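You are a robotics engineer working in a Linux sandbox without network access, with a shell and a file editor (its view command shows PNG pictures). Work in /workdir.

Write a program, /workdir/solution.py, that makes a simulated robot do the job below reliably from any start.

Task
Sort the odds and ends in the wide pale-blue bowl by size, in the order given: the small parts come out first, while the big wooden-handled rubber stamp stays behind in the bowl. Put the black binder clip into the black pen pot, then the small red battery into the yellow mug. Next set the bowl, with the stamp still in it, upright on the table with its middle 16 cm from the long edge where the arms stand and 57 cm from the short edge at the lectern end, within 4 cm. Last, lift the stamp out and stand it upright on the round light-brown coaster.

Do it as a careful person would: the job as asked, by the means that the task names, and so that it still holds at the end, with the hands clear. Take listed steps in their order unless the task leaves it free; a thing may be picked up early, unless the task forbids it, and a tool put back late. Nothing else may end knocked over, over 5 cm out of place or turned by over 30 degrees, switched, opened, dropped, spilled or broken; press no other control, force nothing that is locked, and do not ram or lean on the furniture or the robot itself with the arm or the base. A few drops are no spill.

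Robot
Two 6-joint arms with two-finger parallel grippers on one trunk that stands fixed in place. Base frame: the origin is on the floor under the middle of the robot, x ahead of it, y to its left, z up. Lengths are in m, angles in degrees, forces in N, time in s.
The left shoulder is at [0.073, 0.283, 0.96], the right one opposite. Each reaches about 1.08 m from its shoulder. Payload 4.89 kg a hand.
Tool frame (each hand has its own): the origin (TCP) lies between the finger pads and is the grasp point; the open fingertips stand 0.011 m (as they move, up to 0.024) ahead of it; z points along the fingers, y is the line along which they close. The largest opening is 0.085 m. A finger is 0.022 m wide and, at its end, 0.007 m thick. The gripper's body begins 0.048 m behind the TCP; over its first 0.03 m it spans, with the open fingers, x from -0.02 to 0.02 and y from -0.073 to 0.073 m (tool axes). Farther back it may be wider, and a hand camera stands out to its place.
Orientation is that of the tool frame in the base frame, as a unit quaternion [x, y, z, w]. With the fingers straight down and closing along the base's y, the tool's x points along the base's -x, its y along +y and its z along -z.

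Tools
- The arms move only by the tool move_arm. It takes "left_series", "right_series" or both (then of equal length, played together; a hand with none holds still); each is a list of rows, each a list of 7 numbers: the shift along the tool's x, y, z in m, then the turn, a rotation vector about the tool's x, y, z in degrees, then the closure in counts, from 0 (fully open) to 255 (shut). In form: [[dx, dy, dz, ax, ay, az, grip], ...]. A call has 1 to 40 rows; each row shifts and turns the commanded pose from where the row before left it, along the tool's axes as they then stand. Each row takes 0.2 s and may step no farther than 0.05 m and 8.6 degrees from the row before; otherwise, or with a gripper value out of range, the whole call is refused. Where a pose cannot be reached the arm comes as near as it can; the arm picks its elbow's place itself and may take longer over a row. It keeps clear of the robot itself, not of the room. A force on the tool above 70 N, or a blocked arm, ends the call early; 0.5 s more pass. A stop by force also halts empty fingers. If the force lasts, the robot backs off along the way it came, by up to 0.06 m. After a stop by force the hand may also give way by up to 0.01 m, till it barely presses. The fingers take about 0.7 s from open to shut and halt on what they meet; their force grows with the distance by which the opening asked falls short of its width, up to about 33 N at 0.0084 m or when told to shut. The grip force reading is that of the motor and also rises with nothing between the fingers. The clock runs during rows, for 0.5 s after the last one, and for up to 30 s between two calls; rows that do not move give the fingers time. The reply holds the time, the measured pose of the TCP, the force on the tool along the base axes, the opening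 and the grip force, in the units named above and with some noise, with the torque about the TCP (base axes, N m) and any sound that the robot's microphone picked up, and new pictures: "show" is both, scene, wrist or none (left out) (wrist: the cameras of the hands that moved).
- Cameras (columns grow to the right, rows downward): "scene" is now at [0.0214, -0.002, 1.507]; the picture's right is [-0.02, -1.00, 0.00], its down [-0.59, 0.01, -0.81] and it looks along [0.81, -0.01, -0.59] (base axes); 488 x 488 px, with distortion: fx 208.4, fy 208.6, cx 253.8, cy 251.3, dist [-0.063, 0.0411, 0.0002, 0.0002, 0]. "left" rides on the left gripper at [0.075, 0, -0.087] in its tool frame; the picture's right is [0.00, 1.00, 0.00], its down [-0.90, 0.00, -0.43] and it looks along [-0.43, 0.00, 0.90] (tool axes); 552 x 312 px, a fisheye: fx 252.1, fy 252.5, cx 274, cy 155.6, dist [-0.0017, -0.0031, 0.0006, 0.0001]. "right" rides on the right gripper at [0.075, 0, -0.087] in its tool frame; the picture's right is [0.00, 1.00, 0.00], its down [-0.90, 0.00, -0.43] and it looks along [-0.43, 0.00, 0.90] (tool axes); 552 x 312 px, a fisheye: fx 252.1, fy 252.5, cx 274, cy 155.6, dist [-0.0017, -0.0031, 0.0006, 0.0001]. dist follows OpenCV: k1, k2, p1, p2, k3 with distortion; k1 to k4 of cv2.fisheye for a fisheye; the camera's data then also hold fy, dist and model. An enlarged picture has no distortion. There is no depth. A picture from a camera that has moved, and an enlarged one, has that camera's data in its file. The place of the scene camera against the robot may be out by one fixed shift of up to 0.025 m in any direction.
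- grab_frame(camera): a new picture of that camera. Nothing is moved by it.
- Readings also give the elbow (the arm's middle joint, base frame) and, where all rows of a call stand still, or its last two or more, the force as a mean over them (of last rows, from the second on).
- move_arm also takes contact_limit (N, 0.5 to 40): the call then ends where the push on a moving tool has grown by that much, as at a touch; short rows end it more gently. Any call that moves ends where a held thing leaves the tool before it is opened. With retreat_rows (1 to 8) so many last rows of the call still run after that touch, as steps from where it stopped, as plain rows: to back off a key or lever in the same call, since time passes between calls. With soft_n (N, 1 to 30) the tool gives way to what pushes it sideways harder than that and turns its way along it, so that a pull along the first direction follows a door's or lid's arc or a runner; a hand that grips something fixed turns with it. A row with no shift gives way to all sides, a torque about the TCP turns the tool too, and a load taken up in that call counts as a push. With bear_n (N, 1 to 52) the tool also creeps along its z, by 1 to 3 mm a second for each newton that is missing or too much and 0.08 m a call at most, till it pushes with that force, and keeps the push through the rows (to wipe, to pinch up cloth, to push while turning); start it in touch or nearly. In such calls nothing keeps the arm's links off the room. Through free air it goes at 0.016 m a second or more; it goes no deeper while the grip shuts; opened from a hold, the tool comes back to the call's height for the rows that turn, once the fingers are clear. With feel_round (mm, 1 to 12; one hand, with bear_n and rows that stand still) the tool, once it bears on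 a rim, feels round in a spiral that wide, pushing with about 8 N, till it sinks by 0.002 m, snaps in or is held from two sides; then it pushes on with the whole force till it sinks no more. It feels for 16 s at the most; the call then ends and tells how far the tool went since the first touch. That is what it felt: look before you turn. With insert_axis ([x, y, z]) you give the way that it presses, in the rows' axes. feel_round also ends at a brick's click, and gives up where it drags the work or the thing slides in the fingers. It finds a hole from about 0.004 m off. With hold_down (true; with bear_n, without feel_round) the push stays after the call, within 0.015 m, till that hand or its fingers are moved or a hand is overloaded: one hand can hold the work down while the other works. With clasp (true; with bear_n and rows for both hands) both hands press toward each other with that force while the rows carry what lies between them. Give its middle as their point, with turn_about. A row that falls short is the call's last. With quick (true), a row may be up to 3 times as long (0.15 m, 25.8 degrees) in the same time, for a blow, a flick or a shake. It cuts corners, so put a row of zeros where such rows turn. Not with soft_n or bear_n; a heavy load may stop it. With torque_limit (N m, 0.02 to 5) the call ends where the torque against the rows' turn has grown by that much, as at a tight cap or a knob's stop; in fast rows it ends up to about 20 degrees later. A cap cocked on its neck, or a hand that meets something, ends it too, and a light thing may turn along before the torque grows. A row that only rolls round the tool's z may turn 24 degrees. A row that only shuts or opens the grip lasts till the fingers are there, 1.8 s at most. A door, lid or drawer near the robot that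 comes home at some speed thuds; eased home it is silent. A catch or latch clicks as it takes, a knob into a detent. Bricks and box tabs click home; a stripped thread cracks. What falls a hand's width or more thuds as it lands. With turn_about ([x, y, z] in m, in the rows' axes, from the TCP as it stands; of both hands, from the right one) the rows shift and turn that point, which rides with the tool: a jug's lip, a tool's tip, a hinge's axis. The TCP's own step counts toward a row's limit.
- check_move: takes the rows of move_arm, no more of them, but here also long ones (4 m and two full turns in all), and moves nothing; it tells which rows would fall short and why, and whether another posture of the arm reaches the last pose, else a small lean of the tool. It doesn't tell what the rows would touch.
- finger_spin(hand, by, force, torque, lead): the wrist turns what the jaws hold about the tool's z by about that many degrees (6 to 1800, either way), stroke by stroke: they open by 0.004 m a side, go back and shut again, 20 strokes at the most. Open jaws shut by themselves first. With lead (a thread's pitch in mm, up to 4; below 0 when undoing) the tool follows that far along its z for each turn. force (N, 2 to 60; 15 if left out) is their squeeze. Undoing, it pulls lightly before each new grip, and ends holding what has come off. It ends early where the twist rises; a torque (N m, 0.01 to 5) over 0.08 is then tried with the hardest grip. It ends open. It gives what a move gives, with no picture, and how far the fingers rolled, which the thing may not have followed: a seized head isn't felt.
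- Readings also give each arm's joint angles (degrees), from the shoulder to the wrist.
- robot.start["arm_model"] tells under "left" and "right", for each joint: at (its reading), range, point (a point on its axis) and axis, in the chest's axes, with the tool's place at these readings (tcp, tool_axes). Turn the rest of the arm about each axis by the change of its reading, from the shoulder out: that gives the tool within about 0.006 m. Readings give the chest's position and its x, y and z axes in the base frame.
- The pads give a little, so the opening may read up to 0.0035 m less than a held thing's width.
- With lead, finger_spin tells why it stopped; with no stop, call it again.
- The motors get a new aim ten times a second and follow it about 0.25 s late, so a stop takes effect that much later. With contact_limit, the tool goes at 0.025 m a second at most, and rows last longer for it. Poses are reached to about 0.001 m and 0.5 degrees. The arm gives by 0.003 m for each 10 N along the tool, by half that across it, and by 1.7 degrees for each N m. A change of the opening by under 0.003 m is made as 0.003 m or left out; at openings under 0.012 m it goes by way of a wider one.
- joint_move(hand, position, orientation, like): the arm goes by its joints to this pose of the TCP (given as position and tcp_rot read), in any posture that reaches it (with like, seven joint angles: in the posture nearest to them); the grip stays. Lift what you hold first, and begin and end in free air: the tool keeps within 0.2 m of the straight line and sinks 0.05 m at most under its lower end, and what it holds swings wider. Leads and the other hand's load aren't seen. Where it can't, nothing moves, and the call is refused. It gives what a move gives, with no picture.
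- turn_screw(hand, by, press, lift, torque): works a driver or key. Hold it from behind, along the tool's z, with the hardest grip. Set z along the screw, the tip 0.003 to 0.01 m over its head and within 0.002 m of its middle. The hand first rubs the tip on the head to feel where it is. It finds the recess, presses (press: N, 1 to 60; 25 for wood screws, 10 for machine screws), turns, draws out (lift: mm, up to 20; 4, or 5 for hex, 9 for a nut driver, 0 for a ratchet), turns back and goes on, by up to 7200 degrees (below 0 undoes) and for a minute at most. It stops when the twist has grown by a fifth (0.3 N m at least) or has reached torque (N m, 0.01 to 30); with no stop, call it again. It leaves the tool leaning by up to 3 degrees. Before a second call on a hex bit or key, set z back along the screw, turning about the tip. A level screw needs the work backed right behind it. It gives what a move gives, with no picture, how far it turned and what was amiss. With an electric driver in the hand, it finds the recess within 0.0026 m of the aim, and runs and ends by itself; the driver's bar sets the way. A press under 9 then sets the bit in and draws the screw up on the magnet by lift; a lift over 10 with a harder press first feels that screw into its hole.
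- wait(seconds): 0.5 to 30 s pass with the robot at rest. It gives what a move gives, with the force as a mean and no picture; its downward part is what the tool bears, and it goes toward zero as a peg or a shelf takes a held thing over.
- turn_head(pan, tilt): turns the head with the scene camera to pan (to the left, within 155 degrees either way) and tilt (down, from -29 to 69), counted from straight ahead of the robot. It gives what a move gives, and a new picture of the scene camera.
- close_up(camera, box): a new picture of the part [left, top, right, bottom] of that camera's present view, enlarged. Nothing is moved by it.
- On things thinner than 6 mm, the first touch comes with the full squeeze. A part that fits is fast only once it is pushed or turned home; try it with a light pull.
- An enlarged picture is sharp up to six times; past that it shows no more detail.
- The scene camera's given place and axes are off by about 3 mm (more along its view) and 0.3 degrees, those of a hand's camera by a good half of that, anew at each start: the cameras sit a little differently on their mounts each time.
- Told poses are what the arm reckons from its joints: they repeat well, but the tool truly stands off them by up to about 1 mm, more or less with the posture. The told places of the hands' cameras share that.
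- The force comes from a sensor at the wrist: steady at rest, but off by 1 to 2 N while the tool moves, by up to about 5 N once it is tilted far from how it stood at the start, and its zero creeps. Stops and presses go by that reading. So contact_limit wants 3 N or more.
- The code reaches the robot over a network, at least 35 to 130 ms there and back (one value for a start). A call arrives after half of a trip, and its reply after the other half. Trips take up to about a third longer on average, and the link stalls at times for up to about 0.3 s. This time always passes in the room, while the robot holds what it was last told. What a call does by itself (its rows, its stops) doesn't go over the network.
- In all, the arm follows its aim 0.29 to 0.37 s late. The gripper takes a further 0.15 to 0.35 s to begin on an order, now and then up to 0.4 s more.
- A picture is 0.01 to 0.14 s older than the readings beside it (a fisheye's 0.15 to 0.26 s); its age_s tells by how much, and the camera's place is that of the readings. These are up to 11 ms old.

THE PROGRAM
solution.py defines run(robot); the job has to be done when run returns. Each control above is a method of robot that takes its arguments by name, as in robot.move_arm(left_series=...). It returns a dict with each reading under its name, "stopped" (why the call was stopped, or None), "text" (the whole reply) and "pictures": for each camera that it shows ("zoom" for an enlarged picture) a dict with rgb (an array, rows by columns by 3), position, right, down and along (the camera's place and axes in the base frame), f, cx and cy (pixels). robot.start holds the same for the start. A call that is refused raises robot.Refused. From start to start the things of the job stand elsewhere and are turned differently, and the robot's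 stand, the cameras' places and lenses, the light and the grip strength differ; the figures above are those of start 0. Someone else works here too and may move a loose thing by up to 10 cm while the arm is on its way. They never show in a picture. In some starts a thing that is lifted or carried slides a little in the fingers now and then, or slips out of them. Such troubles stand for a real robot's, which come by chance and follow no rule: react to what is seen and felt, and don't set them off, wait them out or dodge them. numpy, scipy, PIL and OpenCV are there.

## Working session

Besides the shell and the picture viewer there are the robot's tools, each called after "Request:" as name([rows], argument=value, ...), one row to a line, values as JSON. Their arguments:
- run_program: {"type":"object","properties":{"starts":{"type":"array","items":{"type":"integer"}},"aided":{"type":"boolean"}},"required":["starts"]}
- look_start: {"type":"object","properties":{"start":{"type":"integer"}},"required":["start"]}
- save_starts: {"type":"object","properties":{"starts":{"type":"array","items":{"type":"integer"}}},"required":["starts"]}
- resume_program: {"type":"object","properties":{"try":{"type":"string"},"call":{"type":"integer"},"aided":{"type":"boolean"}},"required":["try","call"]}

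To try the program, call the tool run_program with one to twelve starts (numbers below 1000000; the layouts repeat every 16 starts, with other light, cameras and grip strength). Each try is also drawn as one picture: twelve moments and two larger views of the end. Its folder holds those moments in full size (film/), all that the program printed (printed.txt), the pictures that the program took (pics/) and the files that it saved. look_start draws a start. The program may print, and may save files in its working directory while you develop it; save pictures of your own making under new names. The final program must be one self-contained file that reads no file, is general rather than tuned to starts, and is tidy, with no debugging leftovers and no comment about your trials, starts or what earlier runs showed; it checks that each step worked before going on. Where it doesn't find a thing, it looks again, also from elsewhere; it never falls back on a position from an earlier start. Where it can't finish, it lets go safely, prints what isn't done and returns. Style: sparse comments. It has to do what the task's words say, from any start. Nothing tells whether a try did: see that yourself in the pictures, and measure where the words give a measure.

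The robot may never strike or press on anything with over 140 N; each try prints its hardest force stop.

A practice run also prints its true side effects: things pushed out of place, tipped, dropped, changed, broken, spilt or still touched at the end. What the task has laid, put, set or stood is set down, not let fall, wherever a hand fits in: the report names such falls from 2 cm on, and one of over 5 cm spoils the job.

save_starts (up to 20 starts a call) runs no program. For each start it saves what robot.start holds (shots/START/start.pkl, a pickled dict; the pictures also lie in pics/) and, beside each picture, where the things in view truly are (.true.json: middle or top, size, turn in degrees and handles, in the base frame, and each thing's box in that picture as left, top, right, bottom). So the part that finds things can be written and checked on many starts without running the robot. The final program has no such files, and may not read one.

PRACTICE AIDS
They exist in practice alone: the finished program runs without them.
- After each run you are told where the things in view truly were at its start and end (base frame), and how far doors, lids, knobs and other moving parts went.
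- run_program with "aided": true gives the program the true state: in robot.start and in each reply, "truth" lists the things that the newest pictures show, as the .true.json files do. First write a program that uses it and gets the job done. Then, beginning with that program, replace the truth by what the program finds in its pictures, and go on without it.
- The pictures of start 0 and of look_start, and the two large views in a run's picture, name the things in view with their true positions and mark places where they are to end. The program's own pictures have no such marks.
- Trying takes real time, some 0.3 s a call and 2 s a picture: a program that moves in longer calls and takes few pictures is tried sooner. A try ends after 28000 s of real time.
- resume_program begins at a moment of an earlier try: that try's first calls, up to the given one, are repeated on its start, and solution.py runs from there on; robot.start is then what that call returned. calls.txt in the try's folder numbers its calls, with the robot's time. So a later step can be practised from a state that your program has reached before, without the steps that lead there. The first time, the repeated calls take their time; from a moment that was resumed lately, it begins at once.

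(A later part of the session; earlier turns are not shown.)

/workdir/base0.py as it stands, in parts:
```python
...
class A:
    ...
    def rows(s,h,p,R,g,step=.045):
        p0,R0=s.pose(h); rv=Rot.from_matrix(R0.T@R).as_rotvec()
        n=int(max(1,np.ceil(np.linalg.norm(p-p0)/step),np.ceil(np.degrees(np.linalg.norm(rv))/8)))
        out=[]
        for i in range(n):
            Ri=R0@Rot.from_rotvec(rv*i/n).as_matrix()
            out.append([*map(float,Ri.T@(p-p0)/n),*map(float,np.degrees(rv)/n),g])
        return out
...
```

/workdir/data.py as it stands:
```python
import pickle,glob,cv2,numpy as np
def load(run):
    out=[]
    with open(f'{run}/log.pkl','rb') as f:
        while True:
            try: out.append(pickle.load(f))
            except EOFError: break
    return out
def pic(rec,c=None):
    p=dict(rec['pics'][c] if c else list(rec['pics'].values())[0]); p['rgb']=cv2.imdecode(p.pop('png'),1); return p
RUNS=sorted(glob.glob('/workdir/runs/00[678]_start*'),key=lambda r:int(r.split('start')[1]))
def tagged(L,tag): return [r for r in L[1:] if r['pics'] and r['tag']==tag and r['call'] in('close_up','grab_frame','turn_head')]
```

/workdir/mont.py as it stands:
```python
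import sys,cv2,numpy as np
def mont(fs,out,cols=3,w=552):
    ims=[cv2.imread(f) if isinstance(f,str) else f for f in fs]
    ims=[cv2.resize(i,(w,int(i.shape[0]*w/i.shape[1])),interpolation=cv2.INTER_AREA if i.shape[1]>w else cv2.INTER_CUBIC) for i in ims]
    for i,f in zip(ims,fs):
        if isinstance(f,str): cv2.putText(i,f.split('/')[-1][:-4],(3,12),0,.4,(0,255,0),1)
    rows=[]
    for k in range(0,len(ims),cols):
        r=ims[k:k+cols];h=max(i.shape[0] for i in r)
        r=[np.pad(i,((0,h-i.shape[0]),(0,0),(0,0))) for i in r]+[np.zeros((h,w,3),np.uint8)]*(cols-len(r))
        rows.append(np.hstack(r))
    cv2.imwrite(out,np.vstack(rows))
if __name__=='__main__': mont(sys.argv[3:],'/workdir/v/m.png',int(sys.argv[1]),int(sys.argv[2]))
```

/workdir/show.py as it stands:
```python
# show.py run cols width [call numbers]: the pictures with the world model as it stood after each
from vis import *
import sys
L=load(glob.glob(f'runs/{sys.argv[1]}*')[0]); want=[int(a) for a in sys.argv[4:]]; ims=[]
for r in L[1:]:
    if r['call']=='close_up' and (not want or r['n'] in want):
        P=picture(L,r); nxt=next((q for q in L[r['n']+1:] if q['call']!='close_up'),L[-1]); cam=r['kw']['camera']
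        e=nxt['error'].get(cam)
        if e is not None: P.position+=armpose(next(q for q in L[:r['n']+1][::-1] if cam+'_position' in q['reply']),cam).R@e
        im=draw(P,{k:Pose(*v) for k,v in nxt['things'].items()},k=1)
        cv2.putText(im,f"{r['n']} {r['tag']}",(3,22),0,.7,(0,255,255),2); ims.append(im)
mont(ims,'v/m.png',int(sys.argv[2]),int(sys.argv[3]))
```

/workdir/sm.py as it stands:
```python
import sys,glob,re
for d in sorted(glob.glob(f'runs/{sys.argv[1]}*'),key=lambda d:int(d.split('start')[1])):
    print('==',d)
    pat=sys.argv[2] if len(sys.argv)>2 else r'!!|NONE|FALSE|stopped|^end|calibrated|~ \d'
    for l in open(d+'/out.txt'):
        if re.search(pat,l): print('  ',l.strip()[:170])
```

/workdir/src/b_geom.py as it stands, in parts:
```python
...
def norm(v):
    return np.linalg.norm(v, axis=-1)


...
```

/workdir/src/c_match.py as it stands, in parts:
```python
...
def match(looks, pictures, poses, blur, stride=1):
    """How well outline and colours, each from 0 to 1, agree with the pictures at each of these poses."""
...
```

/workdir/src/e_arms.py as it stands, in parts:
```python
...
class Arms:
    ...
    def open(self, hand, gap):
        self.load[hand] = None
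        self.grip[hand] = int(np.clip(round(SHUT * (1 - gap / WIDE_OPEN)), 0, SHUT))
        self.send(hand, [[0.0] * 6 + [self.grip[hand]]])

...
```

```bash
cd /workdir && python sm.py 016_start0 'choose|FAULT|!!|FALSE|^end|left the|truth|stopped|shut' ; python sm.py 016_start3 'choose|FAULT|!!|FALSE|^end|left the|truth|stopped|shut'
```

```text
== runs/016_start0
   -> choose clip pot left score 6.5/-0.4 at [0.852, 0.032, 0.78] z [-0.0, -0.14, -0.99] w 0.032 cpu 1.1
   shut 0.032
   ~ truth clip [0.852, 0.038, 0.762] -> [0.853, 0.051, 0.859] -1.0 0 call 24
   FAULT drop clip 7 12
   ~ truth clip [0.853, 0.051, 0.859] -> [0.894, 0.127, 0.758] 34.0 0 call 25
   !! deliver clip Lost
   -> choose clip pot left score 6.7/0.3 at [0.75, 0.688, 0.779] z [0.03, -0.19, -0.98] w 0.017 cpu 0.9
   -> unmoved left FALSE cpu 0.1
   !! take clip Setback
   -> choose clip pot left score 7.0/0.4 at [0.751, 0.681, 0.787] z [-0.01, 0.05, -1.0] w 0.017 cpu 1.0
   shut 0.004
   !! take clip Setback
   ~ truth marker cap [0.754, 0.683, 0.76] -> [0.754, 0.68, 0.76] -79.0 90 call 183
   ~ truth felt marker [0.811, 0.693, 0.759] -> [0.811, 0.69, 0.758] -79.0 90 call 183
   -> choose clip pot left score 6.7/0.0 at [0.753, 0.678, 0.794] z [-0.04, -0.01, -1.0] w 0.032 cpu 0.9
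   -> unmoved left FALSE cpu 0.1
   !! take clip Setback
   -> choose clip pot left score 6.7/0.3 at [0.753, 0.673, 0.779] z [-0.03, 0.19, -0.98] w 0.017 cpu 0.9
   shut 0.0168
   ~ truth marker cap [0.755, 0.678, 0.76] -> [0.759, 0.658, 0.863] -79.0 90 call 207
   ~ truth felt marker [0.812, 0.688, 0.758] -> [0.815, 0.668, 0.861] -79.0 90 call 207
   ~ truth marker cap [0.759, 0.658, 0.863] -> [0.94, 0.172, 0.881] -163.0 98 call 208
   ~ truth felt marker [0.815, 0.668, 0.861] -> [0.998, 0.172, 0.888] -163.0 98 call 208
   ~ truth marker cap [0.94, 0.172, 0.881] -> [0.942, 0.173, 0.883] -167.0 98 call 209
   ~ truth marker cap [0.942, 0.173, 0.883] -> [0.943, 0.173, 0.853] -167.0 98 call 211
   ~ truth felt marker [0.999, 0.173, 0.89] -> [1.0, 0.173, 0.86] -167.0 98 call 211
   ~ stopped 211 stopped in row 4 (left hand): the force on the tool changed by as much as was asked; the commanded pose now li
   -> insert  FALSE cpu 0.0
   ~ truth marker cap [0.943, 0.173, 0.853] -> [0.941, 0.173, 0.884] -167.0 98 call 212
   ~ truth felt marker [1.0, 0.173, 0.86] -> [0.999, 0.173, 0.89] -167.0 98 call 212
   ~ truth marker cap [0.941, 0.173, 0.884] -> [0.901, 0.236, 0.919] 80.0 88 call 213
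   ~ truth felt marker [0.999, 0.173, 0.89] -> [0.872, 0.287, 0.916] 80.0 88 call 213
   ~ truth marker cap [0.901, 0.236, 0.919] -> [0.942, 0.172, 0.884] -167.0 98 call 215
   ~ truth felt marker [0.872, 0.287, 0.916] -> [0.999, 0.172, 0.891] -167.0 98 call 215
   ~ truth marker cap [0.942, 0.172, 0.884] -> [0.942, 0.172, 0.853] -169.0 98 call 216
   ~ truth felt marker [0.999, 0.172, 0.891] -> [0.999, 0.172, 0.86] -169.0 98 call 216
   ~ stopped 216 stopped in row 4 (left hand): the force on the tool changed by as much as was asked; the commanded pose now li
   -> insert  FALSE cpu 0.0
   ~ truth marker cap [0.942, 0.172, 0.853] -> [0.941, 0.172, 0.884] -169.0 98 call 217
   ~ truth felt marker [0.999, 0.172, 0.86] -> [0.998, 0.172, 0.891] -168.0 98 call 217
   ~ truth marker cap [0.941, 0.172, 0.884] -> [0.901, 0.235, 0.919] 78.0 88 call 218
   ~ truth felt marker [0.998, 0.172, 0.891] -> [0.872, 0.285, 0.916] 79.0 88 call 218
   ~ truth marker cap [0.901, 0.235, 0.919] -> [0.941, 0.172, 0.884] -171.0 98 call 220
   ~ truth felt marker [0.872, 0.285, 0.916] -> [0.998, 0.172, 0.891] -170.0 98 call 220
   ~ truth marker cap [0.941, 0.172, 0.884] -> [0.941, 0.172, 0.853] -171.0 99 call 221
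   ~ truth felt marker [0.998, 0.172, 0.891] -> [0.999, 0.172, 0.86] -171.0 99 call 221
   ~ stopped 221 stopped in row 4 (left hand): the force on the tool changed by as much as was asked; the commanded pose now li
   -> insert  FALSE cpu 0.0
   ~ truth marker cap [0.941, 0.172, 0.853] -> [0.941, 0.172, 0.884] -168.0 98 call 222
   ~ truth felt marker [0.999, 0.172, 0.86] -> [0.998, 0.172, 0.891] -168.0 98 call 222
   ~ truth marker cap [0.941, 0.172, 0.884] -> [0.901, 0.236, 0.919] 82.0 88 call 223
   ~ truth felt marker [0.998, 0.172, 0.891] -> [0.873, 0.286, 0.916] 83.0 88 call 223
   ~ truth marker cap [0.901, 0.236, 0.919] -> [0.941, 0.171, 0.883] -171.0 98 call 225
   ~ truth felt marker [0.873, 0.286, 0.916] -> [0.998, 0.171, 0.891] -170.0 98 call 225
   ~ truth marker cap [0.941, 0.171, 0.883] -> [0.942, 0.172, 0.853] -171.0 99 call 226
   ~ truth felt marker [0.998, 0.171, 0.891] -> [0.999, 0.172, 0.86] -171.0 99 call 226
   ~ stopped 226 stopped in row 4 (left hand): the force on the tool changed by as much as was asked; the commanded pose now li
   -> insert  FALSE cpu 0.0
   ~ truth marker cap [0.942, 0.172, 0.853] -> [0.941, 0.172, 0.884] -168.0 98 call 227
   ~ truth felt marker [0.999, 0.172, 0.86] -> [0.999, 0.172, 0.891] -167.0 98 call 227
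   ~ truth marker cap [0.941, 0.172, 0.884] -> [0.901, 0.235, 0.919] 83.0 88 call 228
   ~ truth felt marker [0.999, 0.172, 0.891] -> [0.872, 0.285, 0.916] 84.0 88 call 228
   ~ truth marker cap [0.901, 0.235, 0.919] -> [0.752, 0.676, 0.789] -81.0 90 call 230
   ~ truth felt marker [0.872, 0.285, 0.916] -> [0.809, 0.686, 0.788] -80.0 90 call 230
   ~ truth marker cap [0.752, 0.676, 0.789] -> [0.755, 0.678, 0.79] -83.0 91 call 231
   ~ truth felt marker [0.809, 0.686, 0.788] -> [0.812, 0.688, 0.79] -83.0 91 call 231
   ~ truth marker cap [0.755, 0.678, 0.79] -> [0.755, 0.677, 0.76] -82.0 90 call 232
   ~ truth felt marker [0.812, 0.688, 0.79] -> [0.812, 0.687, 0.759] -81.0 90 call 232
   ~ stopped 232 stopped in row 5 (left hand): the force on the tool changed by as much as was asked; the commanded pose now li
   -> choose clip pot left score 6.7/0.1 at [0.757, 0.68, 0.779] z [0.03, -0.19, -0.98] w 0.017 cpu 0.8
   -> unmoved left FALSE cpu 0.1
   !! take clip Setback
   -> choose clip pot left score 6.7/0.1 at [0.757, 0.68, 0.779] z [0.03, -0.19, -0.98] w 0.017 cpu 0.8
   shut 0.0168
   ~ truth marker cap [0.755, 0.676, 0.76] -> [0.753, 0.695, 0.863] -81.0 89 call 256
   ~ truth felt marker [0.813, 0.685, 0.758] -> [0.81, 0.703, 0.861] -80.0 89 call 256
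   ~ truth marker cap [0.753, 0.695, 0.863] -> [0.936, 0.173, 0.883] -143.0 97 call 257
   ~ truth felt marker [0.81, 0.703, 0.861] -> [0.98, 0.137, 0.89] -143.0 97 call 257
   ~ truth marker cap [0.936, 0.173, 0.883] -> [0.937, 0.173, 0.852] -144.0 98 call 259
   ~ truth felt marker [0.98, 0.137, 0.89] -> [0.981, 0.137, 0.859] -144.0 98 call 259
   ~ stopped 259 stopped in row 4 (left hand): the force on the tool changed by as much as was asked; the commanded pose now li
   -> insert  FALSE cpu 0.0
   ~ truth marker cap [0.937, 0.173, 0.852] -> [0.936, 0.173, 0.883] -143.0 98 call 260
   ~ truth felt marker [0.981, 0.137, 0.859] -> [0.98, 0.136, 0.89] -143.0 98 call 260
   ~ truth marker cap [0.936, 0.173, 0.883] -> [0.885, 0.129, 0.92] 133.0 88 call 261
   ~ truth felt marker [0.98, 0.136, 0.89] -> [0.841, 0.091, 0.917] 133.0 88 call 261
   ~ truth marker cap [0.885, 0.129, 0.92] -> [0.936, 0.174, 0.883] -143.0 98 call 263
   ~ truth felt marker [0.841, 0.091, 0.917] -> [0.981, 0.138, 0.889] -143.0 97 call 263
   ~ truth marker cap [0.936, 0.174, 0.883] -> [0.937, 0.174, 0.852] -143.0 98 call 264
   ~ truth felt marker [0.981, 0.138, 0.889] -> [0.981, 0.137, 0.859] -143.0 98 call 264
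   ~ stopped 264 stopped in row 4 (left hand): the force on the tool changed by as much as was asked; the commanded pose now li
   -> insert  FALSE cpu 0.0
   ~ truth marker cap [0.937, 0.174, 0.852] -> [0.936, 0.174, 0.883] -144.0 98 call 265
   ~ truth felt marker [0.981, 0.137, 0.859] -> [0.981, 0.138, 0.89] -144.0 98 call 265
   ~ truth marker cap [0.936, 0.174, 0.883] -> [0.886, 0.13, 0.919] 134.0 88 call 266
   ~ truth felt marker [0.981, 0.138, 0.89] -> [0.842, 0.092, 0.916] 134.0 88 call 266
   ~ truth marker cap [0.886, 0.13, 0.919] -> [0.937, 0.174, 0.883] -143.0 98 call 268
   ~ truth felt marker [0.842, 0.092, 0.916] -> [0.981, 0.137, 0.89] -143.0 98 call 268
   ~ truth marker cap [0.937, 0.174, 0.883] -> [0.937, 0.174, 0.852] -143.0 98 call 269
   ~ truth felt marker [0.981, 0.137, 0.89] -> [0.981, 0.137, 0.859] -143.0 98 call 269
   ~ stopped 269 stopped in row 4 (left hand): the force on the tool changed by as much as was asked; the commanded pose now li
   -> insert  FALSE cpu 0.0
   ~ truth marker cap [0.937, 0.174, 0.852] -> [0.937, 0.174, 0.883] -144.0 98 call 270
   ~ truth felt marker [0.981, 0.137, 0.859] -> [0.981, 0.138, 0.89] -144.0 98 call 270
   ~ truth marker cap [0.937, 0.174, 0.883] -> [0.885, 0.13, 0.92] 134.0 88 call 271
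   ~ truth felt marker [0.981, 0.138, 0.89] -> [0.841, 0.093, 0.917] 134.0 88 call 271
   ~ truth marker cap [0.885, 0.13, 0.92] -> [0.937, 0.174, 0.883] -144.0 98 call 273
   ~ truth felt marker [0.841, 0.093, 0.917] -> [0.981, 0.138, 0.89] -144.0 98 call 273
   ~ truth marker cap [0.937, 0.174, 0.883] -> [0.937, 0.174, 0.852] -144.0 98 call 274
   ~ truth felt marker [0.981, 0.138, 0.89] -> [0.981, 0.138, 0.859] -144.0 98 call 274
   ~ stopped 274 stopped in row 4 (left hand): the force on the tool changed by as much as was asked; the commanded pose now li
   -> insert  FALSE cpu 0.0
   ~ truth marker cap [0.937, 0.174, 0.852] -> [0.937, 0.174, 0.883] -144.0 98 call 275
   ~ truth felt marker [0.981, 0.138, 0.859] -> [0.981, 0.138, 0.89] -144.0 98 call 275
   ~ truth marker cap [0.937, 0.174, 0.883] -> [0.885, 0.129, 0.92] 134.0 88 call 276
   ~ truth felt marker [0.981, 0.138, 0.89] -> [0.841, 0.091, 0.917] 134.0 88 call 276
   ~ truth marker cap [0.885, 0.129, 0.92] -> [0.755, 0.676, 0.79] -83.0 90 call 278
   ~ truth felt marker [0.841, 0.091, 0.917] -> [0.812, 0.684, 0.789] -82.0 90 call 278
   ~ truth marker cap [0.755, 0.676, 0.79] -> [0.755, 0.676, 0.76] -82.0 90 call 279
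   ~ truth felt marker [0.812, 0.684, 0.789] -> [0.812, 0.684, 0.758] -81.0 90 call 279
   ~ stopped 279 stopped in row 5 (left hand): the force on the tool changed by as much as was asked; the commanded pose now li
   -> choose clip pot left score 7.0/0.4 at [0.752, 0.675, 0.786] z [-0.0, 0.03, -1.0] w 0.017 cpu 0.8
   shut 0.004
   !! take clip Setback
   ~ truth marker cap [0.755, 0.677, 0.76] -> [0.755, 0.674, 0.76] -81.0 90 call 294
   -> choose clip pot left score 6.7/0.3 at [0.752, 0.679, 0.779] z [0.02, -0.19, -0.98] w 0.017 cpu 0.8
   -> unmoved left FALSE cpu 0.1
   !! take clip Setback
   end t 827.0 calls 350 cpu 135
== runs/016_start3
   -> choose clip pot left score 6.4/0.4 at [0.751, 0.137, 0.78] z [-0.0, -0.14, -0.99] w 0.032 cpu 1.2
   shut 0.032
   ~ truth clip [0.751, 0.138, 0.762] -> [0.75, 0.151, 0.86] 0.0 0 call 25
   FAULT drop clip 8 18
   ~ truth clip [0.75, 0.151, 0.86] -> [0.801, 0.329, 0.758] 2.0 0 call 26
   !! deliver clip Lost
   -> choose clip pot left score 6.5/-0.5 at [0.802, 0.322, 0.776] z [0.0, 0.0, -1.0] w 0.032 cpu 1.1
   shut 0.032
   ~ truth clip [0.801, 0.329, 0.758] -> [0.8, 0.329, 0.86] 2.0 0 call 40
   ~ truth clip [0.8, 0.329, 0.86] -> [0.839, 0.418, 0.882] -50.0 0 call 41
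   ~ truth clip [0.839, 0.418, 0.882] -> [0.84, 0.418, 0.816] -51.0 0 call 43
   ~ truth clip [0.84, 0.418, 0.816] -> [0.839, 0.418, 0.762] -48.0 0 call 44
   -> choose battery mug left score 3.9/-1.4 at [0.743, 0.063, 0.782] z [-0.07, 0.07, -1.0] w 0.014 cpu 2.3
   shut 0.0143
   ~ truth battery [0.741, 0.085, 0.761] -> [0.749, 0.077, 0.86] 0.0 90 call 60
   FAULT drop battery 4 13
   ~ truth battery [0.749, 0.077, 0.86] -> [0.762, 0.064, 0.761] -108.0 90 call 61
   ~ truth bowl [0.75, 0.1, 0.783] -> [0.749, 0.097, 0.783] 0.0 0 call 61
   !! deliver battery Lost
   -> choose battery mug NONE cpu 1.1
   -> choose battery bowl NONE cpu 3.0
   -> choose drag battery left score 0.3/5.2 z [0.31, 0.08, -0.95] by [-14.1, 5.1, 0.0] lift -0.0012 cpu 3.7
   ~ truth battery [0.762, 0.064, 0.761] -> [0.763, 0.067, 0.761] -108.0 90 call 75
   ~ stopped 75 stopped in row 9 (left hand): the force on the tool changed by as much as was asked; the commanded pose now li
   ~ truth battery [0.763, 0.067, 0.761] -> [0.759, 0.063, 0.761] -110.0 90 call 77
   ~ truth bowl [0.749, 0.097, 0.783] -> [0.747, 0.094, 0.783] -2.0 0 call 77
   ~ truth stamp [0.78, 0.093, 0.792] -> [0.778, 0.09, 0.792] -5.0 0 call 77
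   -> choose battery mug NONE cpu 1.1
   -> choose battery bowl NONE cpu 2.8
   -> choose drag battery left score -1.0/3.2 z [0.41, -0.06, -0.91] by [-15.0, 0.0, 0.0] lift -0.0012 cpu 3.9
   ~ truth stamp [0.778, 0.09, 0.792] -> [0.781, 0.09, 0.793] -6.0 0 call 87
   ~ stopped 87 stopped in row 9 (left hand): the force on the tool changed by as much as was asked; the commanded pose now li
   ~ truth battery [0.761, 0.064, 0.761] -> [0.758, 0.061, 0.761] -113.0 90 call 89
   ~ truth stamp [0.781, 0.09, 0.792] -> [0.778, 0.086, 0.792] -8.0 0 call 89
   -> choose battery mug NONE cpu 1.2
   -> choose battery bowl NONE cpu 3.0
   -> choose drag battery left score -0.0/5.1 z [0.32, 0.05, -0.95] by [-14.1, 5.1, 0.0] lift -0.0012 cpu 3.7
   ~ stopped 99 stopped in row 9 (left hand): the force on the tool changed by as much as was asked; the commanded pose now li
   -> choose battery mug NONE cpu 1.1
   -> choose battery bowl NONE cpu 3.0
   -> choose drag battery left score -2.0/3.4 z [0.37, -0.17, -0.91] by [-28.2, 10.3, 0.0] lift -0.0012 cpu 3.9
   ~ truth stamp [0.777, 0.085, 0.792] -> [0.78, 0.085, 0.792] -11.0 0 call 111
   ~ stopped 111 stopped in row 8 (left hand): the force on the tool changed by as much as was asked; the commanded pose now li
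   -> choose battery mug NONE cpu 1.2
   -> choose battery bowl NONE cpu 3.1
   -> choose drag battery left score -0.3/4.6 z [0.32, 0.04, -0.95] by [-14.1, 5.1, 0.0] lift -0.0012 cpu 4.0
   ~ stopped 123 stopped in row 9 (left hand): the force on the tool changed by as much as was asked; the commanded pose now li
   -> choose battery mug NONE cpu 1.3
   -> choose battery bowl NONE cpu 3.1
   -> choose drag battery left score -2.0/3.5 z [0.37, -0.18, -0.91] by [-28.2, 10.3, 0.0] lift -0.0012 cpu 3.8
   ~ stopped 135 stopped in row 8 (left hand): the force on the tool changed by as much as was asked; the commanded pose now li
   -> choose battery mug NONE cpu 1.2
   -> choose battery bowl NONE cpu 3.1
   -> choose drag battery left score -0.2/4.8 z [0.32, 0.04, -0.95] by [-14.1, 5.1, 0.0] lift -0.0012 cpu 3.6
   ~ stopped 145 stopped in row 10 (left hand): the force on the tool changed by as much as was asked; the commanded pose now l
   ~ truth battery [0.758, 0.06, 0.761] -> [0.741, 0.066, 0.761] -115.0 90 call 147
   ~ truth bowl [0.749, 0.091, 0.783] -> [0.734, 0.095, 0.783] -8.0 0 call 147
   ~ truth stamp [0.78, 0.083, 0.792] -> [0.765, 0.088, 0.792] -14.0 0 call 147
   -> choose battery mug NONE cpu 1.2
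   -> choose battery bowl NONE cpu 3.0
   -> choose drag battery left score -0.0/7.6 z [0.29, -0.04, -0.96] by [-28.2, 10.3, 0.0] lift -0.0012 cpu 8.4
   ~ stopped 157 stopped in row 9 (left hand): the force on the tool changed by as much as was asked; the commanded pose now li
   ~ truth battery [0.741, 0.067, 0.761] -> [0.738, 0.066, 0.761] -117.0 90 call 159
   ~ truth bowl [0.734, 0.096, 0.783] -> [0.731, 0.095, 0.783] -10.0 0 call 159
   ~ truth stamp [0.766, 0.089, 0.792] -> [0.762, 0.087, 0.792] -17.0 0 call 159
   end t 447.5 calls 167 cpu 114
```

View /workdir/runs/016_start0/film.png

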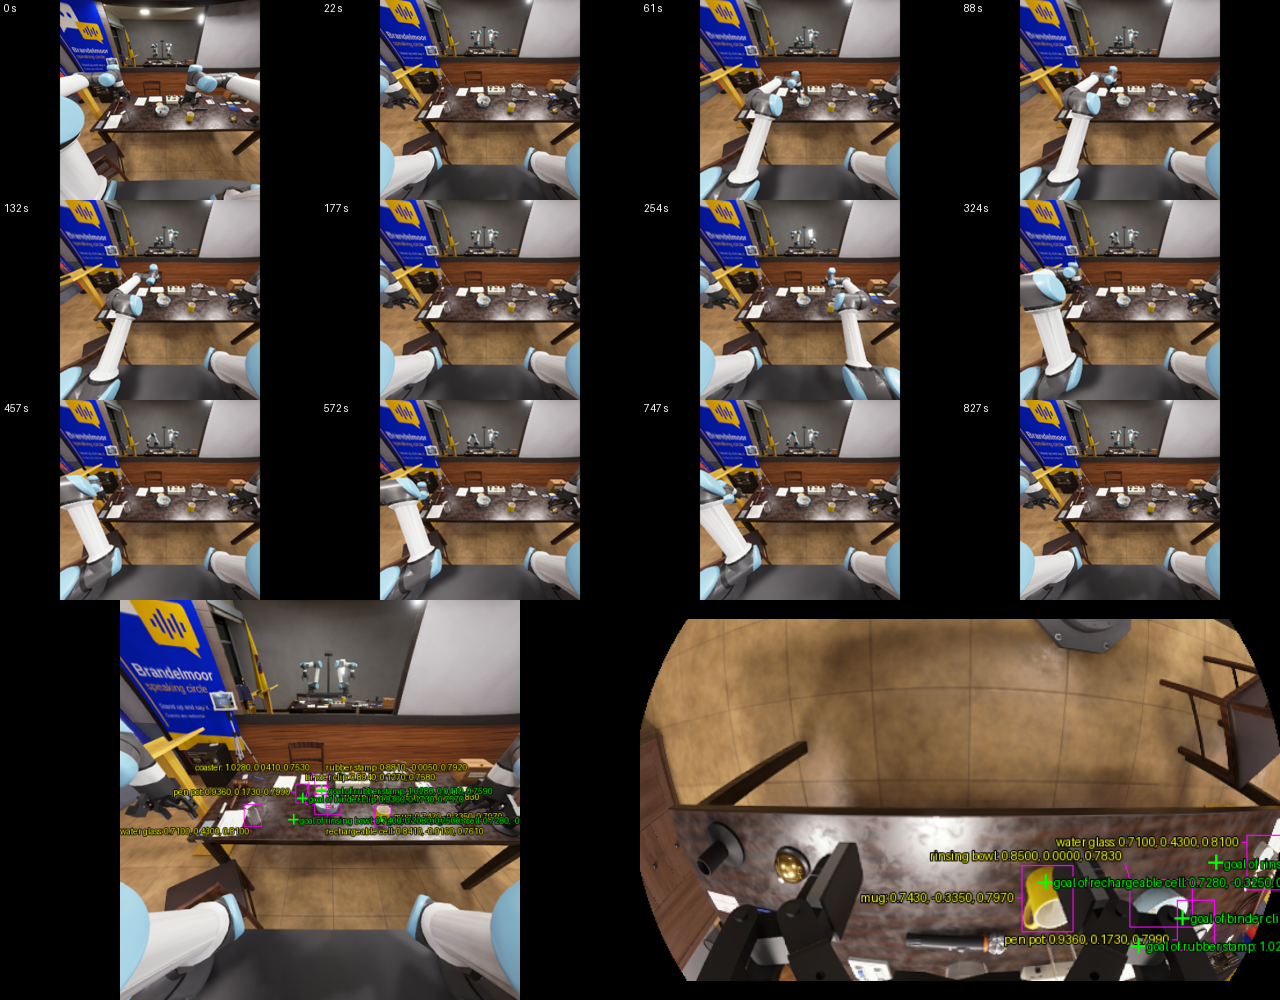

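```bash
cd /workdir && sed -n '/FAULT drop clip/,+70p' runs/016_start0/out.txt | cut -c1-150; cat vis.py; cat t8.py
```

```text
   FAULT drop clip 7 12
   ~ truth clip [0.853, 0.051, 0.859] -> [0.894, 0.127, 0.758] 34.0 0 call 25
   ~ 25 heard: thud
   !! deliver clip Lost 
 63.6 #25 fell clip
 63.6 #25 back_off 
 66.8 #27 look_into left clip pot
 66.8 #27 find_round left pot
       29 pot ok  0.74 0.93 [0.938, 0.173, 0.75]  err [2.1, -0.3]
       31 clip ok  0.46 0.82 [0.904, 0.115, 0.763] tilt 101 err [8.5, -9.4, 19.3]
 73.3 #31 look_at left clip
       35 clip NO  0.56 0.53 [0.903, 0.115, 0.758] tilt 0 err [1.4, 0.1, 0.5]
       35 clip ok  0.56 0.53 [0.903, 0.115, 0.758] tilt 0 err [1.4, 0.1, 0.5]
       35 clip NO  0.25 0.72 [0.925, 0.022, 0.767] tilt 101 err [28.3, -105.4, 23.3]
       35 clip NO  0.28 0.68 [0.892, 0.064, 0.767] tilt 101 err [0.8, -62.4, 23.3]
 80.8 #35 look_into left clip pot
 80.8 #35 find_round left pot
       37 pot ok  0.73 0.94 [0.938, 0.173, 0.75]  err [2.0, -0.1]
 88.0 #37 look_into_bowl left
 88.0 #37 find_round left bowl
       39 bowl ok  0.59 0.75 [0.852, -0.0, 0.75]  err [1.9, -0.1]
       41 bowl ok  0.52 0.80 [0.851, -0.001, 0.75]  err [1.5, -1.2]
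       41 stamp ok  0.44 0.93 [0.882, -0.005, 0.754] tilt 0 err [1.5, -0.1, 0.5]
       41 clip NO  0.32 0.89 [0.895, -0.036, 0.767] tilt 104 err [-8.8, -168.7, 18.0]
       41 battery ok  0.63 0.67 [0.843, -0.015, 0.761] tilt 0 err [1.9, 0.8, 0.2]
       43 clip ok  0.59 0.80 [0.904, 0.116, 0.758] tilt 0 err [1.7, 0.9, 0.5]
101.8 #43 look_at left clip
       47 clip NO  0.59 0.49 [0.903, 0.115, 0.758] tilt 0 err [1.6, 0.3, 0.5]
       47 clip ok  0.59 0.49 [0.903, 0.115, 0.758] tilt 0 err [1.6, 0.3, 0.5]
       47 clip NO  0.19 0.79 [0.823, 0.075, 0.767] tilt 101 err [-73.1, -50.2, 23.3]
       47 clip NO  0.20 0.66 [0.887, 0.078, 0.767] tilt 101 err [-4.2, -48.6, 23.3]
       49 clip ok  0.49 0.68 [0.903, 0.118, 0.763] tilt 101 err [7.2, -6.8, 19.3]
116.4 #49 look_at left clip
       53 clip NO  0.58 0.51 [0.903, 0.115, 0.758] tilt 0 err [1.3, 0.2, 0.5]
       53 clip ok  0.58 0.51 [0.903, 0.115, 0.758] tilt 0 err [1.3, 0.2, 0.5]
       53 clip NO  0.23 0.58 [0.759, 0.425, 0.763] tilt 101 err [-137.0, 296.1, 19.3]
       53 clip NO  0.28 0.51 [0.887, 0.174, 0.763] tilt 101 err [-4.0, 46.7, 19.3]
       55 clip ok  0.44 0.82 [0.901, 0.059, 0.767] tilt 101 err [9.3, -66.4, 23.3]
132.1 #55 look_at left clip
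       59 clip NO  0.19 0.86 [0.888, 0.073, 0.767] tilt 101 err [-3.7, -52.5, 23.3]
       59 clip NO  0.28 0.69 [0.904, 0.115, 0.763] tilt 101 err [10.8, -14.9, 19.3]
       59 clip ok  0.29 0.58 [0.977, 0.062, 0.769] tilt 101 err [85.4, -66.0, 25.3]
139.7 #59 look_at left clip
       63 clip NO  0.13 0.35 [0.975, 0.068, 0.764] tilt 0 err [94.0, -64.4, 6.5]
       65 clip NO  0.22 0.55 [0.915, 0.332, 0.763] tilt 101 err [23.3, 206.2, 19.3]
       65 clip NO  0.27 0.50 [1.043, 0.118, 0.763] tilt 101 err [151.6, -8.6, 19.3]
       65 clip NO  0.26 0.49 [1.031, 0.2, 0.763] tilt 101 err [137.5, 75.9, 19.3]
       68 clip NO  0.17 0.99 [0.79, 0.037, 0.762] tilt 0 err [-117.5, -85.4, 4.5]
       68 clip NO  0.12 0.69 [0.833, 0.068, 0.762] tilt 0 err [-73.4, -67.1, 4.5]
       68 clip NO  0.22 0.59 [0.782, -0.023, 0.767] tilt 101 err [-109.1, -149.8, 23.3]
       71 clip NO  0.23 0.93 [0.888, -0.08, 0.763] tilt 101 err [-8.4, -208.3, 19.3]
       71 clip ok  0.30 0.83 [1.031, -0.105, 0.763] tilt 101 err [133.8, -231.7, 19.3]
182.3 #71 look_at right clip
       75 clip NO  0.17 0.82 [1.034, -0.114, 0.763] tilt 101 err [137.6, -241.0, 19.3]
       75 clip ok  0.36 0.63 [0.906, -0.251, 0.763] tilt 101 err [14.8, -376.9, 19.3]
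191.7 #75 look_at right clip
       79 clip NO  0.18 0.78 [0.938, -0.26, 0.763] tilt 101 err [46.5, -387.1, 19.3]
       82 clip ok  0.33 0.44 [0.717, 0.443, 0.758] tilt 0 err [-178.7, 301.9, 0.5]
210.5 #82 look_at left clip
       86 clip NO  0.16 0.60 [0.712, 0.403, 0.763] tilt 101 err [-182.8, 273.7, 19.3]
       86 clip NO  0.41 0.20 [0.592, 0.449, 0.763] tilt 101 err [-298.8, 322.5, 19.3]
       86 clip NO  0.27 0.33 [0.715, 0.197, 0.763] tilt 101 err [-181.7, 71.3, 19.3]
       90 clip ok  0.40 0.82 [1.035, -0.109, 0.763] tilt 101 err [138.0, -236.1, 19.3]
230.0 #90 look_at right clip
       94 clip NO  0.16 0.84 [1.035, -0.111, 0.763] tilt 101 err [137.8, -238.0, 19.3]
       94 clip ok  0.36 0.81 [1.046, -0.298, 0.763] tilt 101 err [149.0, -424.9, 19.3]
239.9 #94 look_at right clip
       98 clip NO  0.21 0.78 [1.032, -0.236, 0.77] tilt 64 err [140.4, -377.2, 14.8]
       98 clip NO  0.19 0.99 [1.19, -0.081, 0.763] tilt 101 err [296.5, -210.6, 19.3]
       103 clip ok  0.37 0.52 [0.718, 0.44, 0.763] tilt 101 err [-177.2, 315.2, 19.3]
269.0 #103 look_at left clip
import time
from data import *
from mont import mont
for f in ['a_head','b_geom','c_vision','c_match','d_plan']: exec(open(f'/workdir/src/{f}.py').read())
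from tplan import things_of
np.set_printoptions(precision=1,suppress=True,linewidth=160)
def armpose(rec,hand): 
    r=rec['reply']; return Pose(np.array(r[hand+'_position']),Rotation.from_quat(r[hand+'_tcp_rot']).as_matrix())
def picture(L,rec):
    cam=rec['kw']['camera']; hid=()
    if cam!='scene':
        for q in L[:rec['n']+1][::-1]:
            if cam+'_position' in q['reply']: break
        b=hand_balls(q['reply'][cam+'_finger_gap']); b=b[b[:,0]<.05]; hid=np.column_stack([apply(armpose(q,cam),b[:,:3]),b[:,3]])
    return Picture(pic(rec)).behind(hid,.002)
def draw(P,things,im=None,k=2,col=(0,255,0)):
    if im is None: im=cv2.resize((P.rgb*(.6+.4*P.free[...,None]))[...,::-1].astype(np.uint8),None,fx=k,fy=k,interpolation=cv2.INTER_CUBIC)
    for n,pose in things.items():
        l=LOOKS[n].lines; v=(P.position-pose.p)@pose.R-l.at; a,b=dot(v,l.left)>0,dot(v,l.right)>0
        vis=np.choose(l.kind,[a!=b,a|b,a&b,a|True])
        for u in P.project(apply(pose,l.at[vis])): cv2.circle(im,tuple(int(x) for x in ((u+.5)*k-.5)*8),8,col,-1,cv2.LINE_AA,3)
    return im
def edgeim(P):
    m=np.clip(norm(P.edges),0,1); return (np.dstack([m,m,m])*255).astype(np.uint8)
from vis import *
def pics(run,ns):
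    L=load(glob.glob(f'runs/{run}')[0]); out=[]
    for n in ns:
        r=L[n]; P=picture(L,r); cam=r['kw']['camera']; e=r['error'].get(cam)
        if e is not None: P.position+=armpose(next(q for q in L[:n+1][::-1] if cam+'_position' in q['reply']),cam).R@e
        out.append(P)
    return L,out
if __name__=='__main__':
    L,A=pics('012_start23',[133,135]); print(L[135]['truth']['stamp'], [ (r['reply']['left_position']) for r in (L[126],L[127])])
    fa=search(LOOKS['stamp'],A,lying('stamp',disc(on_table([.84,.39]),.04,.005),np.array([turn(Z,y)@turn(X,90.) for y in np.arange(0,360,15.)])),0.004,RESTS,12); print(fa)
    M,B=pics('012_start22',[157,159]); print(M[159]['truth']['stamp'], [ (r['reply']['left_position']) for r in (M[101],M[102])])
    turns=np.array([turn(Z,y)@turn(Y,105.) for y in np.arange(0,360,15.)])
    fb=search(LOOKS['stamp'],B,lying('stamp',disc(on_table([1.09,.2]),.05,.005),turns),.004,FREE,12); print(fb, angle(fb.pose.R[:,2],Z))
    ims=[]
    for Ps,f in((A,fa),(B,fb)):
        for P in Ps:
            im=draw(P,{'stamp':f.pose},k=3); c=(P.project(middle_of('stamp',f.pose))*3).astype(int); im=cv2.copyMakeBorder(im,400,400,400,400,0)
            ims.append(im[c[1]+400-360:c[1]+400+360,c[0]+400-360:c[0]+400+360])
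    mont(ims,'v/m.png',2,720)
```

```bash
cd /workdir && python show.py 016_start0 3 480 31 33 35 43 45 47 && grep -n "clip ok" runs/016_start0/out.txt | awk '$6=="ok" || 1' | tail -32 | cut -c1-120
```

```text
161:       173 clip ok  0.57 0.68 [0.751, 0.683, 0.763] tilt 101 err [-143.5, 558.7, 19.3]
163:       177 clip ok  0.48 0.69 [0.751, 0.682, 0.771] tilt 93 err [-142.5, 554.0, 27.8]
167:       180 clip ok  0.38 0.80 [0.752, 0.681, 0.771] tilt 93 err [-141.0, 553.5, 27.8]
173:       187 clip ok  0.57 0.74 [0.751, 0.679, 0.763] tilt 101 err [-143.2, 555.2, 19.3]
175:       191 clip ok  0.48 0.69 [0.752, 0.678, 0.771] tilt 93 err [-141.5, 550.3, 27.5]
179:       194 clip ok  0.33 0.82 [0.754, 0.673, 0.771] tilt 93 err [-139.5, 545.3, 27.5]
183:       197 clip ok  0.57 0.85 [0.753, 0.679, 0.763] tilt 101 err [-141.7, 554.7, 19.3]
185:       201 clip ok  0.43 0.81 [0.753, 0.676, 0.763] tilt 101 err [-140.6, 546.4, 19.3]
189:       204 clip ok  0.45 0.83 [0.753, 0.678, 0.763] tilt 101 err [-140.8, 548.5, 19.3]
257:       237 clip ok  0.57 0.74 [0.752, 0.676, 0.763] tilt 101 err [-142.6, 552.1, 19.3]
259:       241 clip ok  0.41 0.60 [0.758, 0.677, 0.763] tilt 101 err [-136.7, 553.0, 19.3]
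263:       244 clip ok  0.28 0.77 [0.754, 0.675, 0.763] tilt 101 err [-140.7, 551.1, 19.3]
267:       247 clip ok  0.60 0.76 [0.752, 0.677, 0.763] tilt 101 err [-142.3, 552.5, 19.3]
269:       251 clip ok  0.39 0.61 [0.758, 0.677, 0.763] tilt 101 err [-136.8, 553.0, 19.3]
336:       284 clip ok  0.58 0.69 [0.752, 0.676, 0.763] tilt 101 err [-142.7, 552.0, 19.3]
338:       288 clip ok  0.42 0.72 [0.752, 0.675, 0.771] tilt 92 err [-140.8, 547.9, 27.5]
342:       291 clip ok  0.37 0.79 [0.754, 0.675, 0.771] tilt 92 err [-139.1, 547.6, 27.5]
347:       298 clip ok  0.56 0.76 [0.752, 0.674, 0.763] tilt 101 err [-142.4, 549.5, 19.3]
350:       302 clip ok  0.37 0.65 [0.758, 0.671, 0.763] tilt 101 err [-135.9, 541.2, 19.3]
351:       302 clip ok  0.33 0.63 [0.72, 0.716, 0.763] tilt 101 err [-171.3, 589.6, 19.3]
353:       306 clip ok  0.40 0.63 [0.756, 0.673, 0.766] tilt 109 err [-144.4, 550.3, 20.3]
355:       310 clip ok  0.37 0.70 [0.758, 0.671, 0.763] tilt 101 err [-136.1, 541.1, 19.3]
356:       310 clip ok  0.44 0.50 [0.595, 0.754, 0.758] tilt 0 err [-313.0, 626.8, 0.5]
359:       314 clip ok  0.29 0.71 [0.579, 0.719, 0.783] tilt 69 err [-310.1, 582.0, 16.2]
371:       327 clip ok  0.54 0.69 [0.754, 0.672, 0.763] tilt 101 err [-140.2, 547.6, 19.3]
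373:       331 clip ok  0.45 0.71 [0.752, 0.676, 0.763] tilt 101 err [-142.0, 552.0, 19.3]
377:       334 clip ok  0.27 0.82 [0.754, 0.673, 0.763] tilt 101 err [-140.4, 548.5, 19.3]
381:       337 clip ok  0.57 0.72 [0.752, 0.674, 0.763] tilt 101 err [-142.3, 549.3, 19.3]
384:       341 clip ok  0.38 0.65 [0.757, 0.671, 0.763] tilt 101 err [-136.9, 541.2, 19.3]
385:       341 clip ok  0.33 0.59 [0.72, 0.724, 0.763] tilt 101 err [-171.5, 597.0, 19.3]
388:       345 clip ok  0.33 0.64 [0.751, 0.673, 0.769] tilt 85 err [-143.4, 547.5, 25.7]
389:       349 clip ok  0.38 0.68 [0.758, 0.671, 0.763] tilt 101 err [-135.7, 541.3, 19.3]
```

View /workdir/v/m.png

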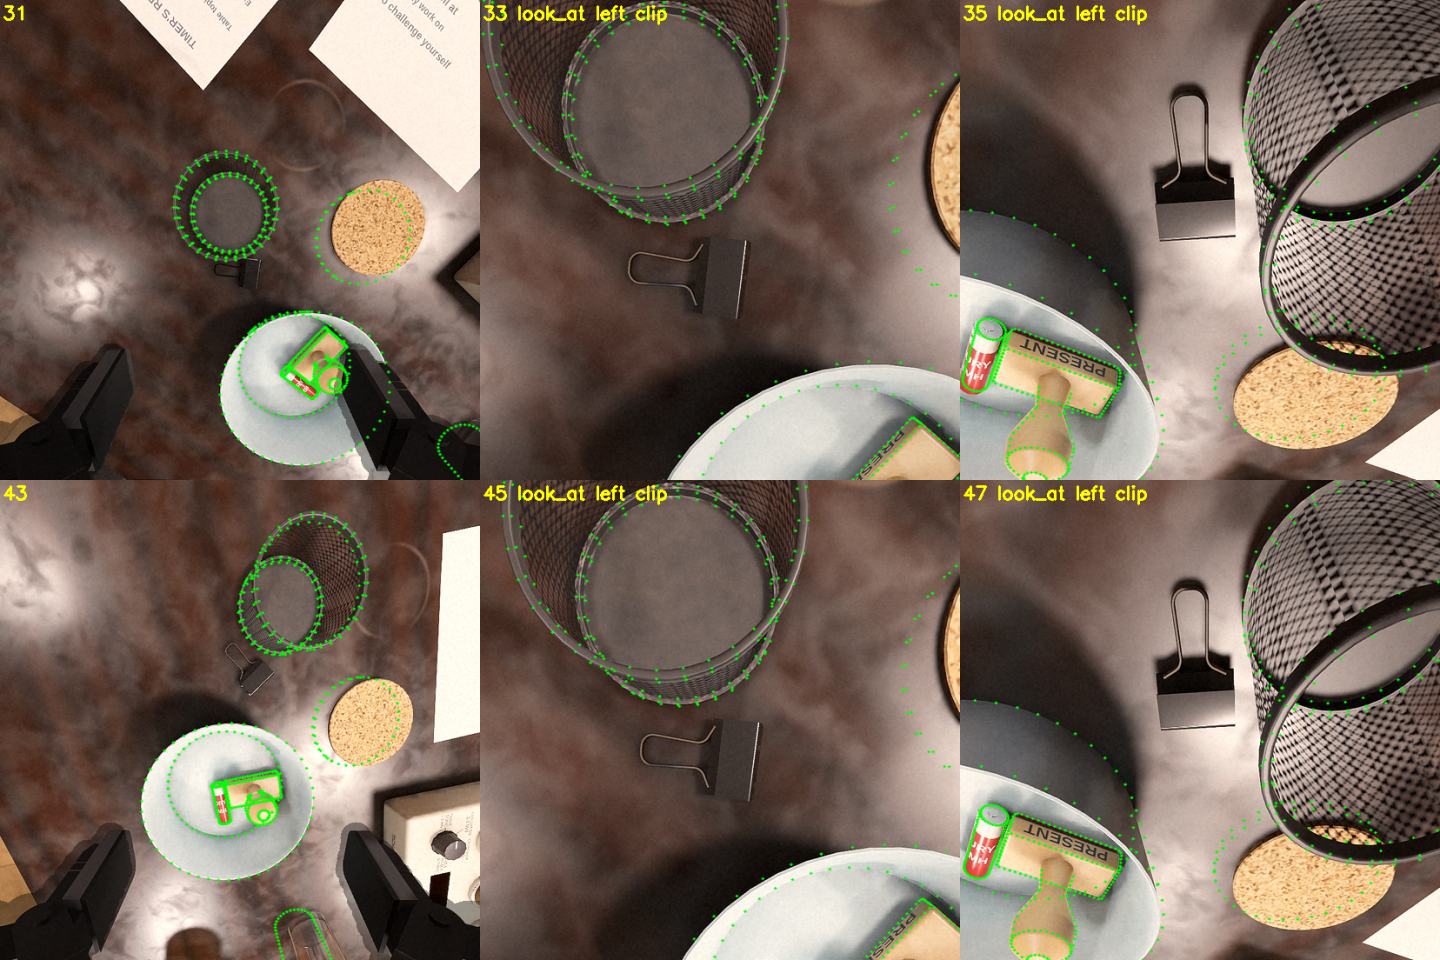

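```bash
cd /workdir && cat > t23.py <<'E'
import glob,re,sys,numpy as np
name=sys.argv[1]; rows=[]
for d in sorted(glob.glob('runs/01[3-9]*')+glob.glob('runs/0[2-9]*')):
    try: L=open(d+'/out.txt').read().split('\n')
    except: continue
    tag=None; first=False
    for l in L:
        m=re.match(r'\s*[\d.]+ #\d+ (\w+)',l)
        if m:
            if m[1] in('look_at','look_into_bowl'): tag=m[1]; first=True
            elif m[1]!='find_round': first=False
            continue
        m=re.match(r'\s+(\d+) %s (ok|NO)\s+([\d.-]+) ([\d.]+) .*tilt (\d+) err \[(.*)\]'%name,l)
        if m and first:
            first=False; e=np.array(eval(m[6])); rows.append((tag,np.linalg.norm(e[:2])<(25 if int(m[5])>20 else 8),float(m[3]),float(m[4]),int(m[5]),d[5:],m[1],e))
for tag in('look_into_bowl','look_at'):
  for true in(True,False):
    R=[r for r in rows if r[0]==tag and r[1]==true]
    print(tag,true,len(R))
    R.sort(key=lambda r:(r[2] if true else -r[2]))
    print('   ',' '.join('%.2f/%.2f%s'%(r[2],r[3],'t' if r[4]>20 else '') for r in R[:40]))
    if true:
        R.sort(key=lambda r:r[3]); print('    by colour',' '.join('%.2f/%.2f'%(r[2],r[3]) for r in R[:12]))
E
for n in clip battery stamp; do echo "== $n"; python t23.py $n; done
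```

```text
== clip
look_into_bowl True 27
    0.40/0.68 0.42/0.85t 0.44/0.79t 0.45/0.94 0.46/0.97 0.46/0.88 0.48/0.98 0.48/0.90 0.50/0.97 0.50/0.87 0.50/0.88 0.50/0.97 0.51/0.91 0.51/0.91 0.51/0.92 0.52/0.89 0.53/0.98 0.53/0.94 0.55/0.83 0.56/0.91 0.56/0.83 0.57/0.96 0.57/0.82 0.58/0.97 0.60/0.97 0.60/0.91 0.61/0.92
    by colour 0.40/0.68 0.44/0.79 0.57/0.82 0.55/0.83 0.56/0.83 0.42/0.85 0.50/0.87 0.46/0.88 0.50/0.88 0.52/0.89 0.48/0.90 0.51/0.91
look_into_bowl False 11
    0.32/0.89t 0.31/0.75t 0.31/0.82t 0.30/0.81t 0.29/0.82t 0.21/0.83t 0.20/0.99t 0.19/0.81t 0.19/0.76t 0.19/0.82t 0.17/0.78t
look_at True 49
    0.41/0.71 0.44/0.73 0.45/0.71 0.46/0.62 0.46/0.77 0.47/0.63 0.47/0.80 0.48/0.61 0.48/0.60 0.48/0.80 0.49/0.59 0.49/0.62 0.49/0.63 0.49/0.63 0.49/0.94 0.49/0.82 0.50/0.62 0.50/0.85 0.52/0.89 0.52/0.79 0.53/0.88 0.54/0.87 0.54/0.87 0.54/0.82 0.54/0.94 0.54/0.69 0.55/0.83 0.55/0.88 0.55/0.90 0.56/0.70 0.56/0.53 0.56/0.95 0.57/0.86 0.57/0.87 0.57/0.69 0.57/0.72 0.58/0.97 0.58/0.51 0.59/0.87 0.59/0.73
    by colour 0.59/0.49 0.58/0.51 0.56/0.53 0.61/0.53 0.49/0.59 0.48/0.60 0.63/0.60 0.48/0.61 0.46/0.62 0.49/0.62 0.50/0.62 0.47/0.63
look_at False 28
    0.48/0.69t 0.48/0.69t 0.45/0.71t 0.43/0.81t 0.42/0.72t 0.41/0.60t 0.40/0.69t 0.40/0.63t 0.39/0.61t 0.38/0.65t 0.37/0.65t 0.35/0.97t 0.33/0.64t 0.31/0.48t 0.29/0.71t 0.28/0.91t 0.21/0.78t 0.21/0.73t 0.19/0.86t 0.18/0.78t 0.18/0.73t 0.17/0.82t 0.17/0.79t 0.16/0.60t 0.16/0.84t 0.16/0.75t 0.13/0.35 0.09/0.57t
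== battery
look_into_bowl True 75
    0.43/0.55 0.44/0.59 0.45/0.67 0.46/0.64 0.47/0.56 0.48/0.69 0.49/0.67 0.49/0.60 0.50/0.70 0.50/0.67 0.50/0.68 0.51/0.68 0.51/0.69 0.51/0.45 0.52/0.67 0.52/0.61 0.52/0.64 0.52/0.58 0.52/0.60 0.52/0.58 0.53/0.65 0.53/0.66 0.53/0.74t 0.53/0.67 0.54/0.70 0.54/0.64 0.54/0.66 0.54/0.58 0.54/0.63 0.54/0.62 0.55/0.72 0.55/0.63 0.55/0.61 0.55/0.54 0.55/0.63 0.55/0.60 0.55/0.59 0.56/0.68 0.56/0.61 0.56/0.60
    by colour 0.51/0.45 0.58/0.50 0.55/0.54 0.57/0.54 0.43/0.55 0.47/0.56 0.58/0.56 0.52/0.58 0.52/0.58 0.54/0.58 0.59/0.58 0.44/0.59
look_into_bowl False 1
    0.41/0.00
look_at True 9
    0.39/0.74 0.47/0.73 0.47/0.72 0.48/0.75 0.48/0.75 0.53/0.84 0.57/0.67 0.57/0.95 0.57/0.73
    by colour 0.57/0.67 0.47/0.72 0.47/0.73 0.57/0.73 0.39/0.74 0.48/0.75 0.48/0.75 0.53/0.84 0.57/0.95
look_at False 0
    
== stamp
look_into_bowl True 134
    0.33/0.94 0.34/0.94 0.34/0.95 0.34/0.92 0.34/0.97 0.35/0.94 0.35/0.94 0.35/0.94 0.36/0.96 0.36/0.96 0.36/0.94 0.36/0.97 0.36/0.96 0.36/0.90 0.36/0.92 0.36/0.90 0.37/0.91 0.37/0.94 0.37/0.93 0.37/0.95 0.37/0.93 0.37/0.93 0.37/0.94 0.37/0.96 0.37/0.91 0.38/0.94 0.38/0.95 0.38/0.94 0.38/0.95 0.38/0.95 0.38/0.92 0.38/0.96 0.38/0.95 0.38/0.96 0.38/0.95 0.38/0.96 0.38/0.95 0.38/0.91 0.38/0.87 0.38/0.77
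    by colour 0.42/0.72 0.42/0.76 0.46/0.76 0.38/0.77 0.42/0.81 0.41/0.82 0.45/0.83 0.42/0.85 0.46/0.85 0.40/0.86 0.42/0.86 0.43/0.86
look_into_bowl False 2
    0.12/0.00t 0.10/0.00t
look_at True 53
    0.14/0.88t 0.16/0.86t 0.27/0.95 0.29/0.95 0.31/0.93 0.32/0.94 0.32/0.97 0.33/0.69 0.33/0.65 0.33/0.99 0.34/0.94 0.34/0.97 0.35/0.93 0.35/0.97 0.35/0.92 0.35/0.96 0.35/0.95 0.37/0.78t 0.37/0.95 0.37/0.89 0.38/0.96 0.38/0.88 0.38/0.96 0.38/0.98 0.38/0.89 0.38/0.98 0.39/0.94 0.39/0.58 0.40/0.90 0.40/0.92t 0.40/0.86 0.41/0.92t 0.41/0.91t 0.42/0.82t 0.42/0.92t 0.43/0.88t 0.43/0.92t 0.44/0.98 0.44/0.89t 0.44/0.80t
    by colour 0.62/0.43 0.39/0.58 0.33/0.65 0.33/0.69 0.59/0.73 0.52/0.75 0.37/0.78 0.44/0.80 0.42/0.82 0.47/0.83 0.46/0.84 0.50/0.85
look_at False 5
    0.18/0.78t 0.16/0.61t 0.13/0.65t 0.11/0.14t 0.11/0.62t
```

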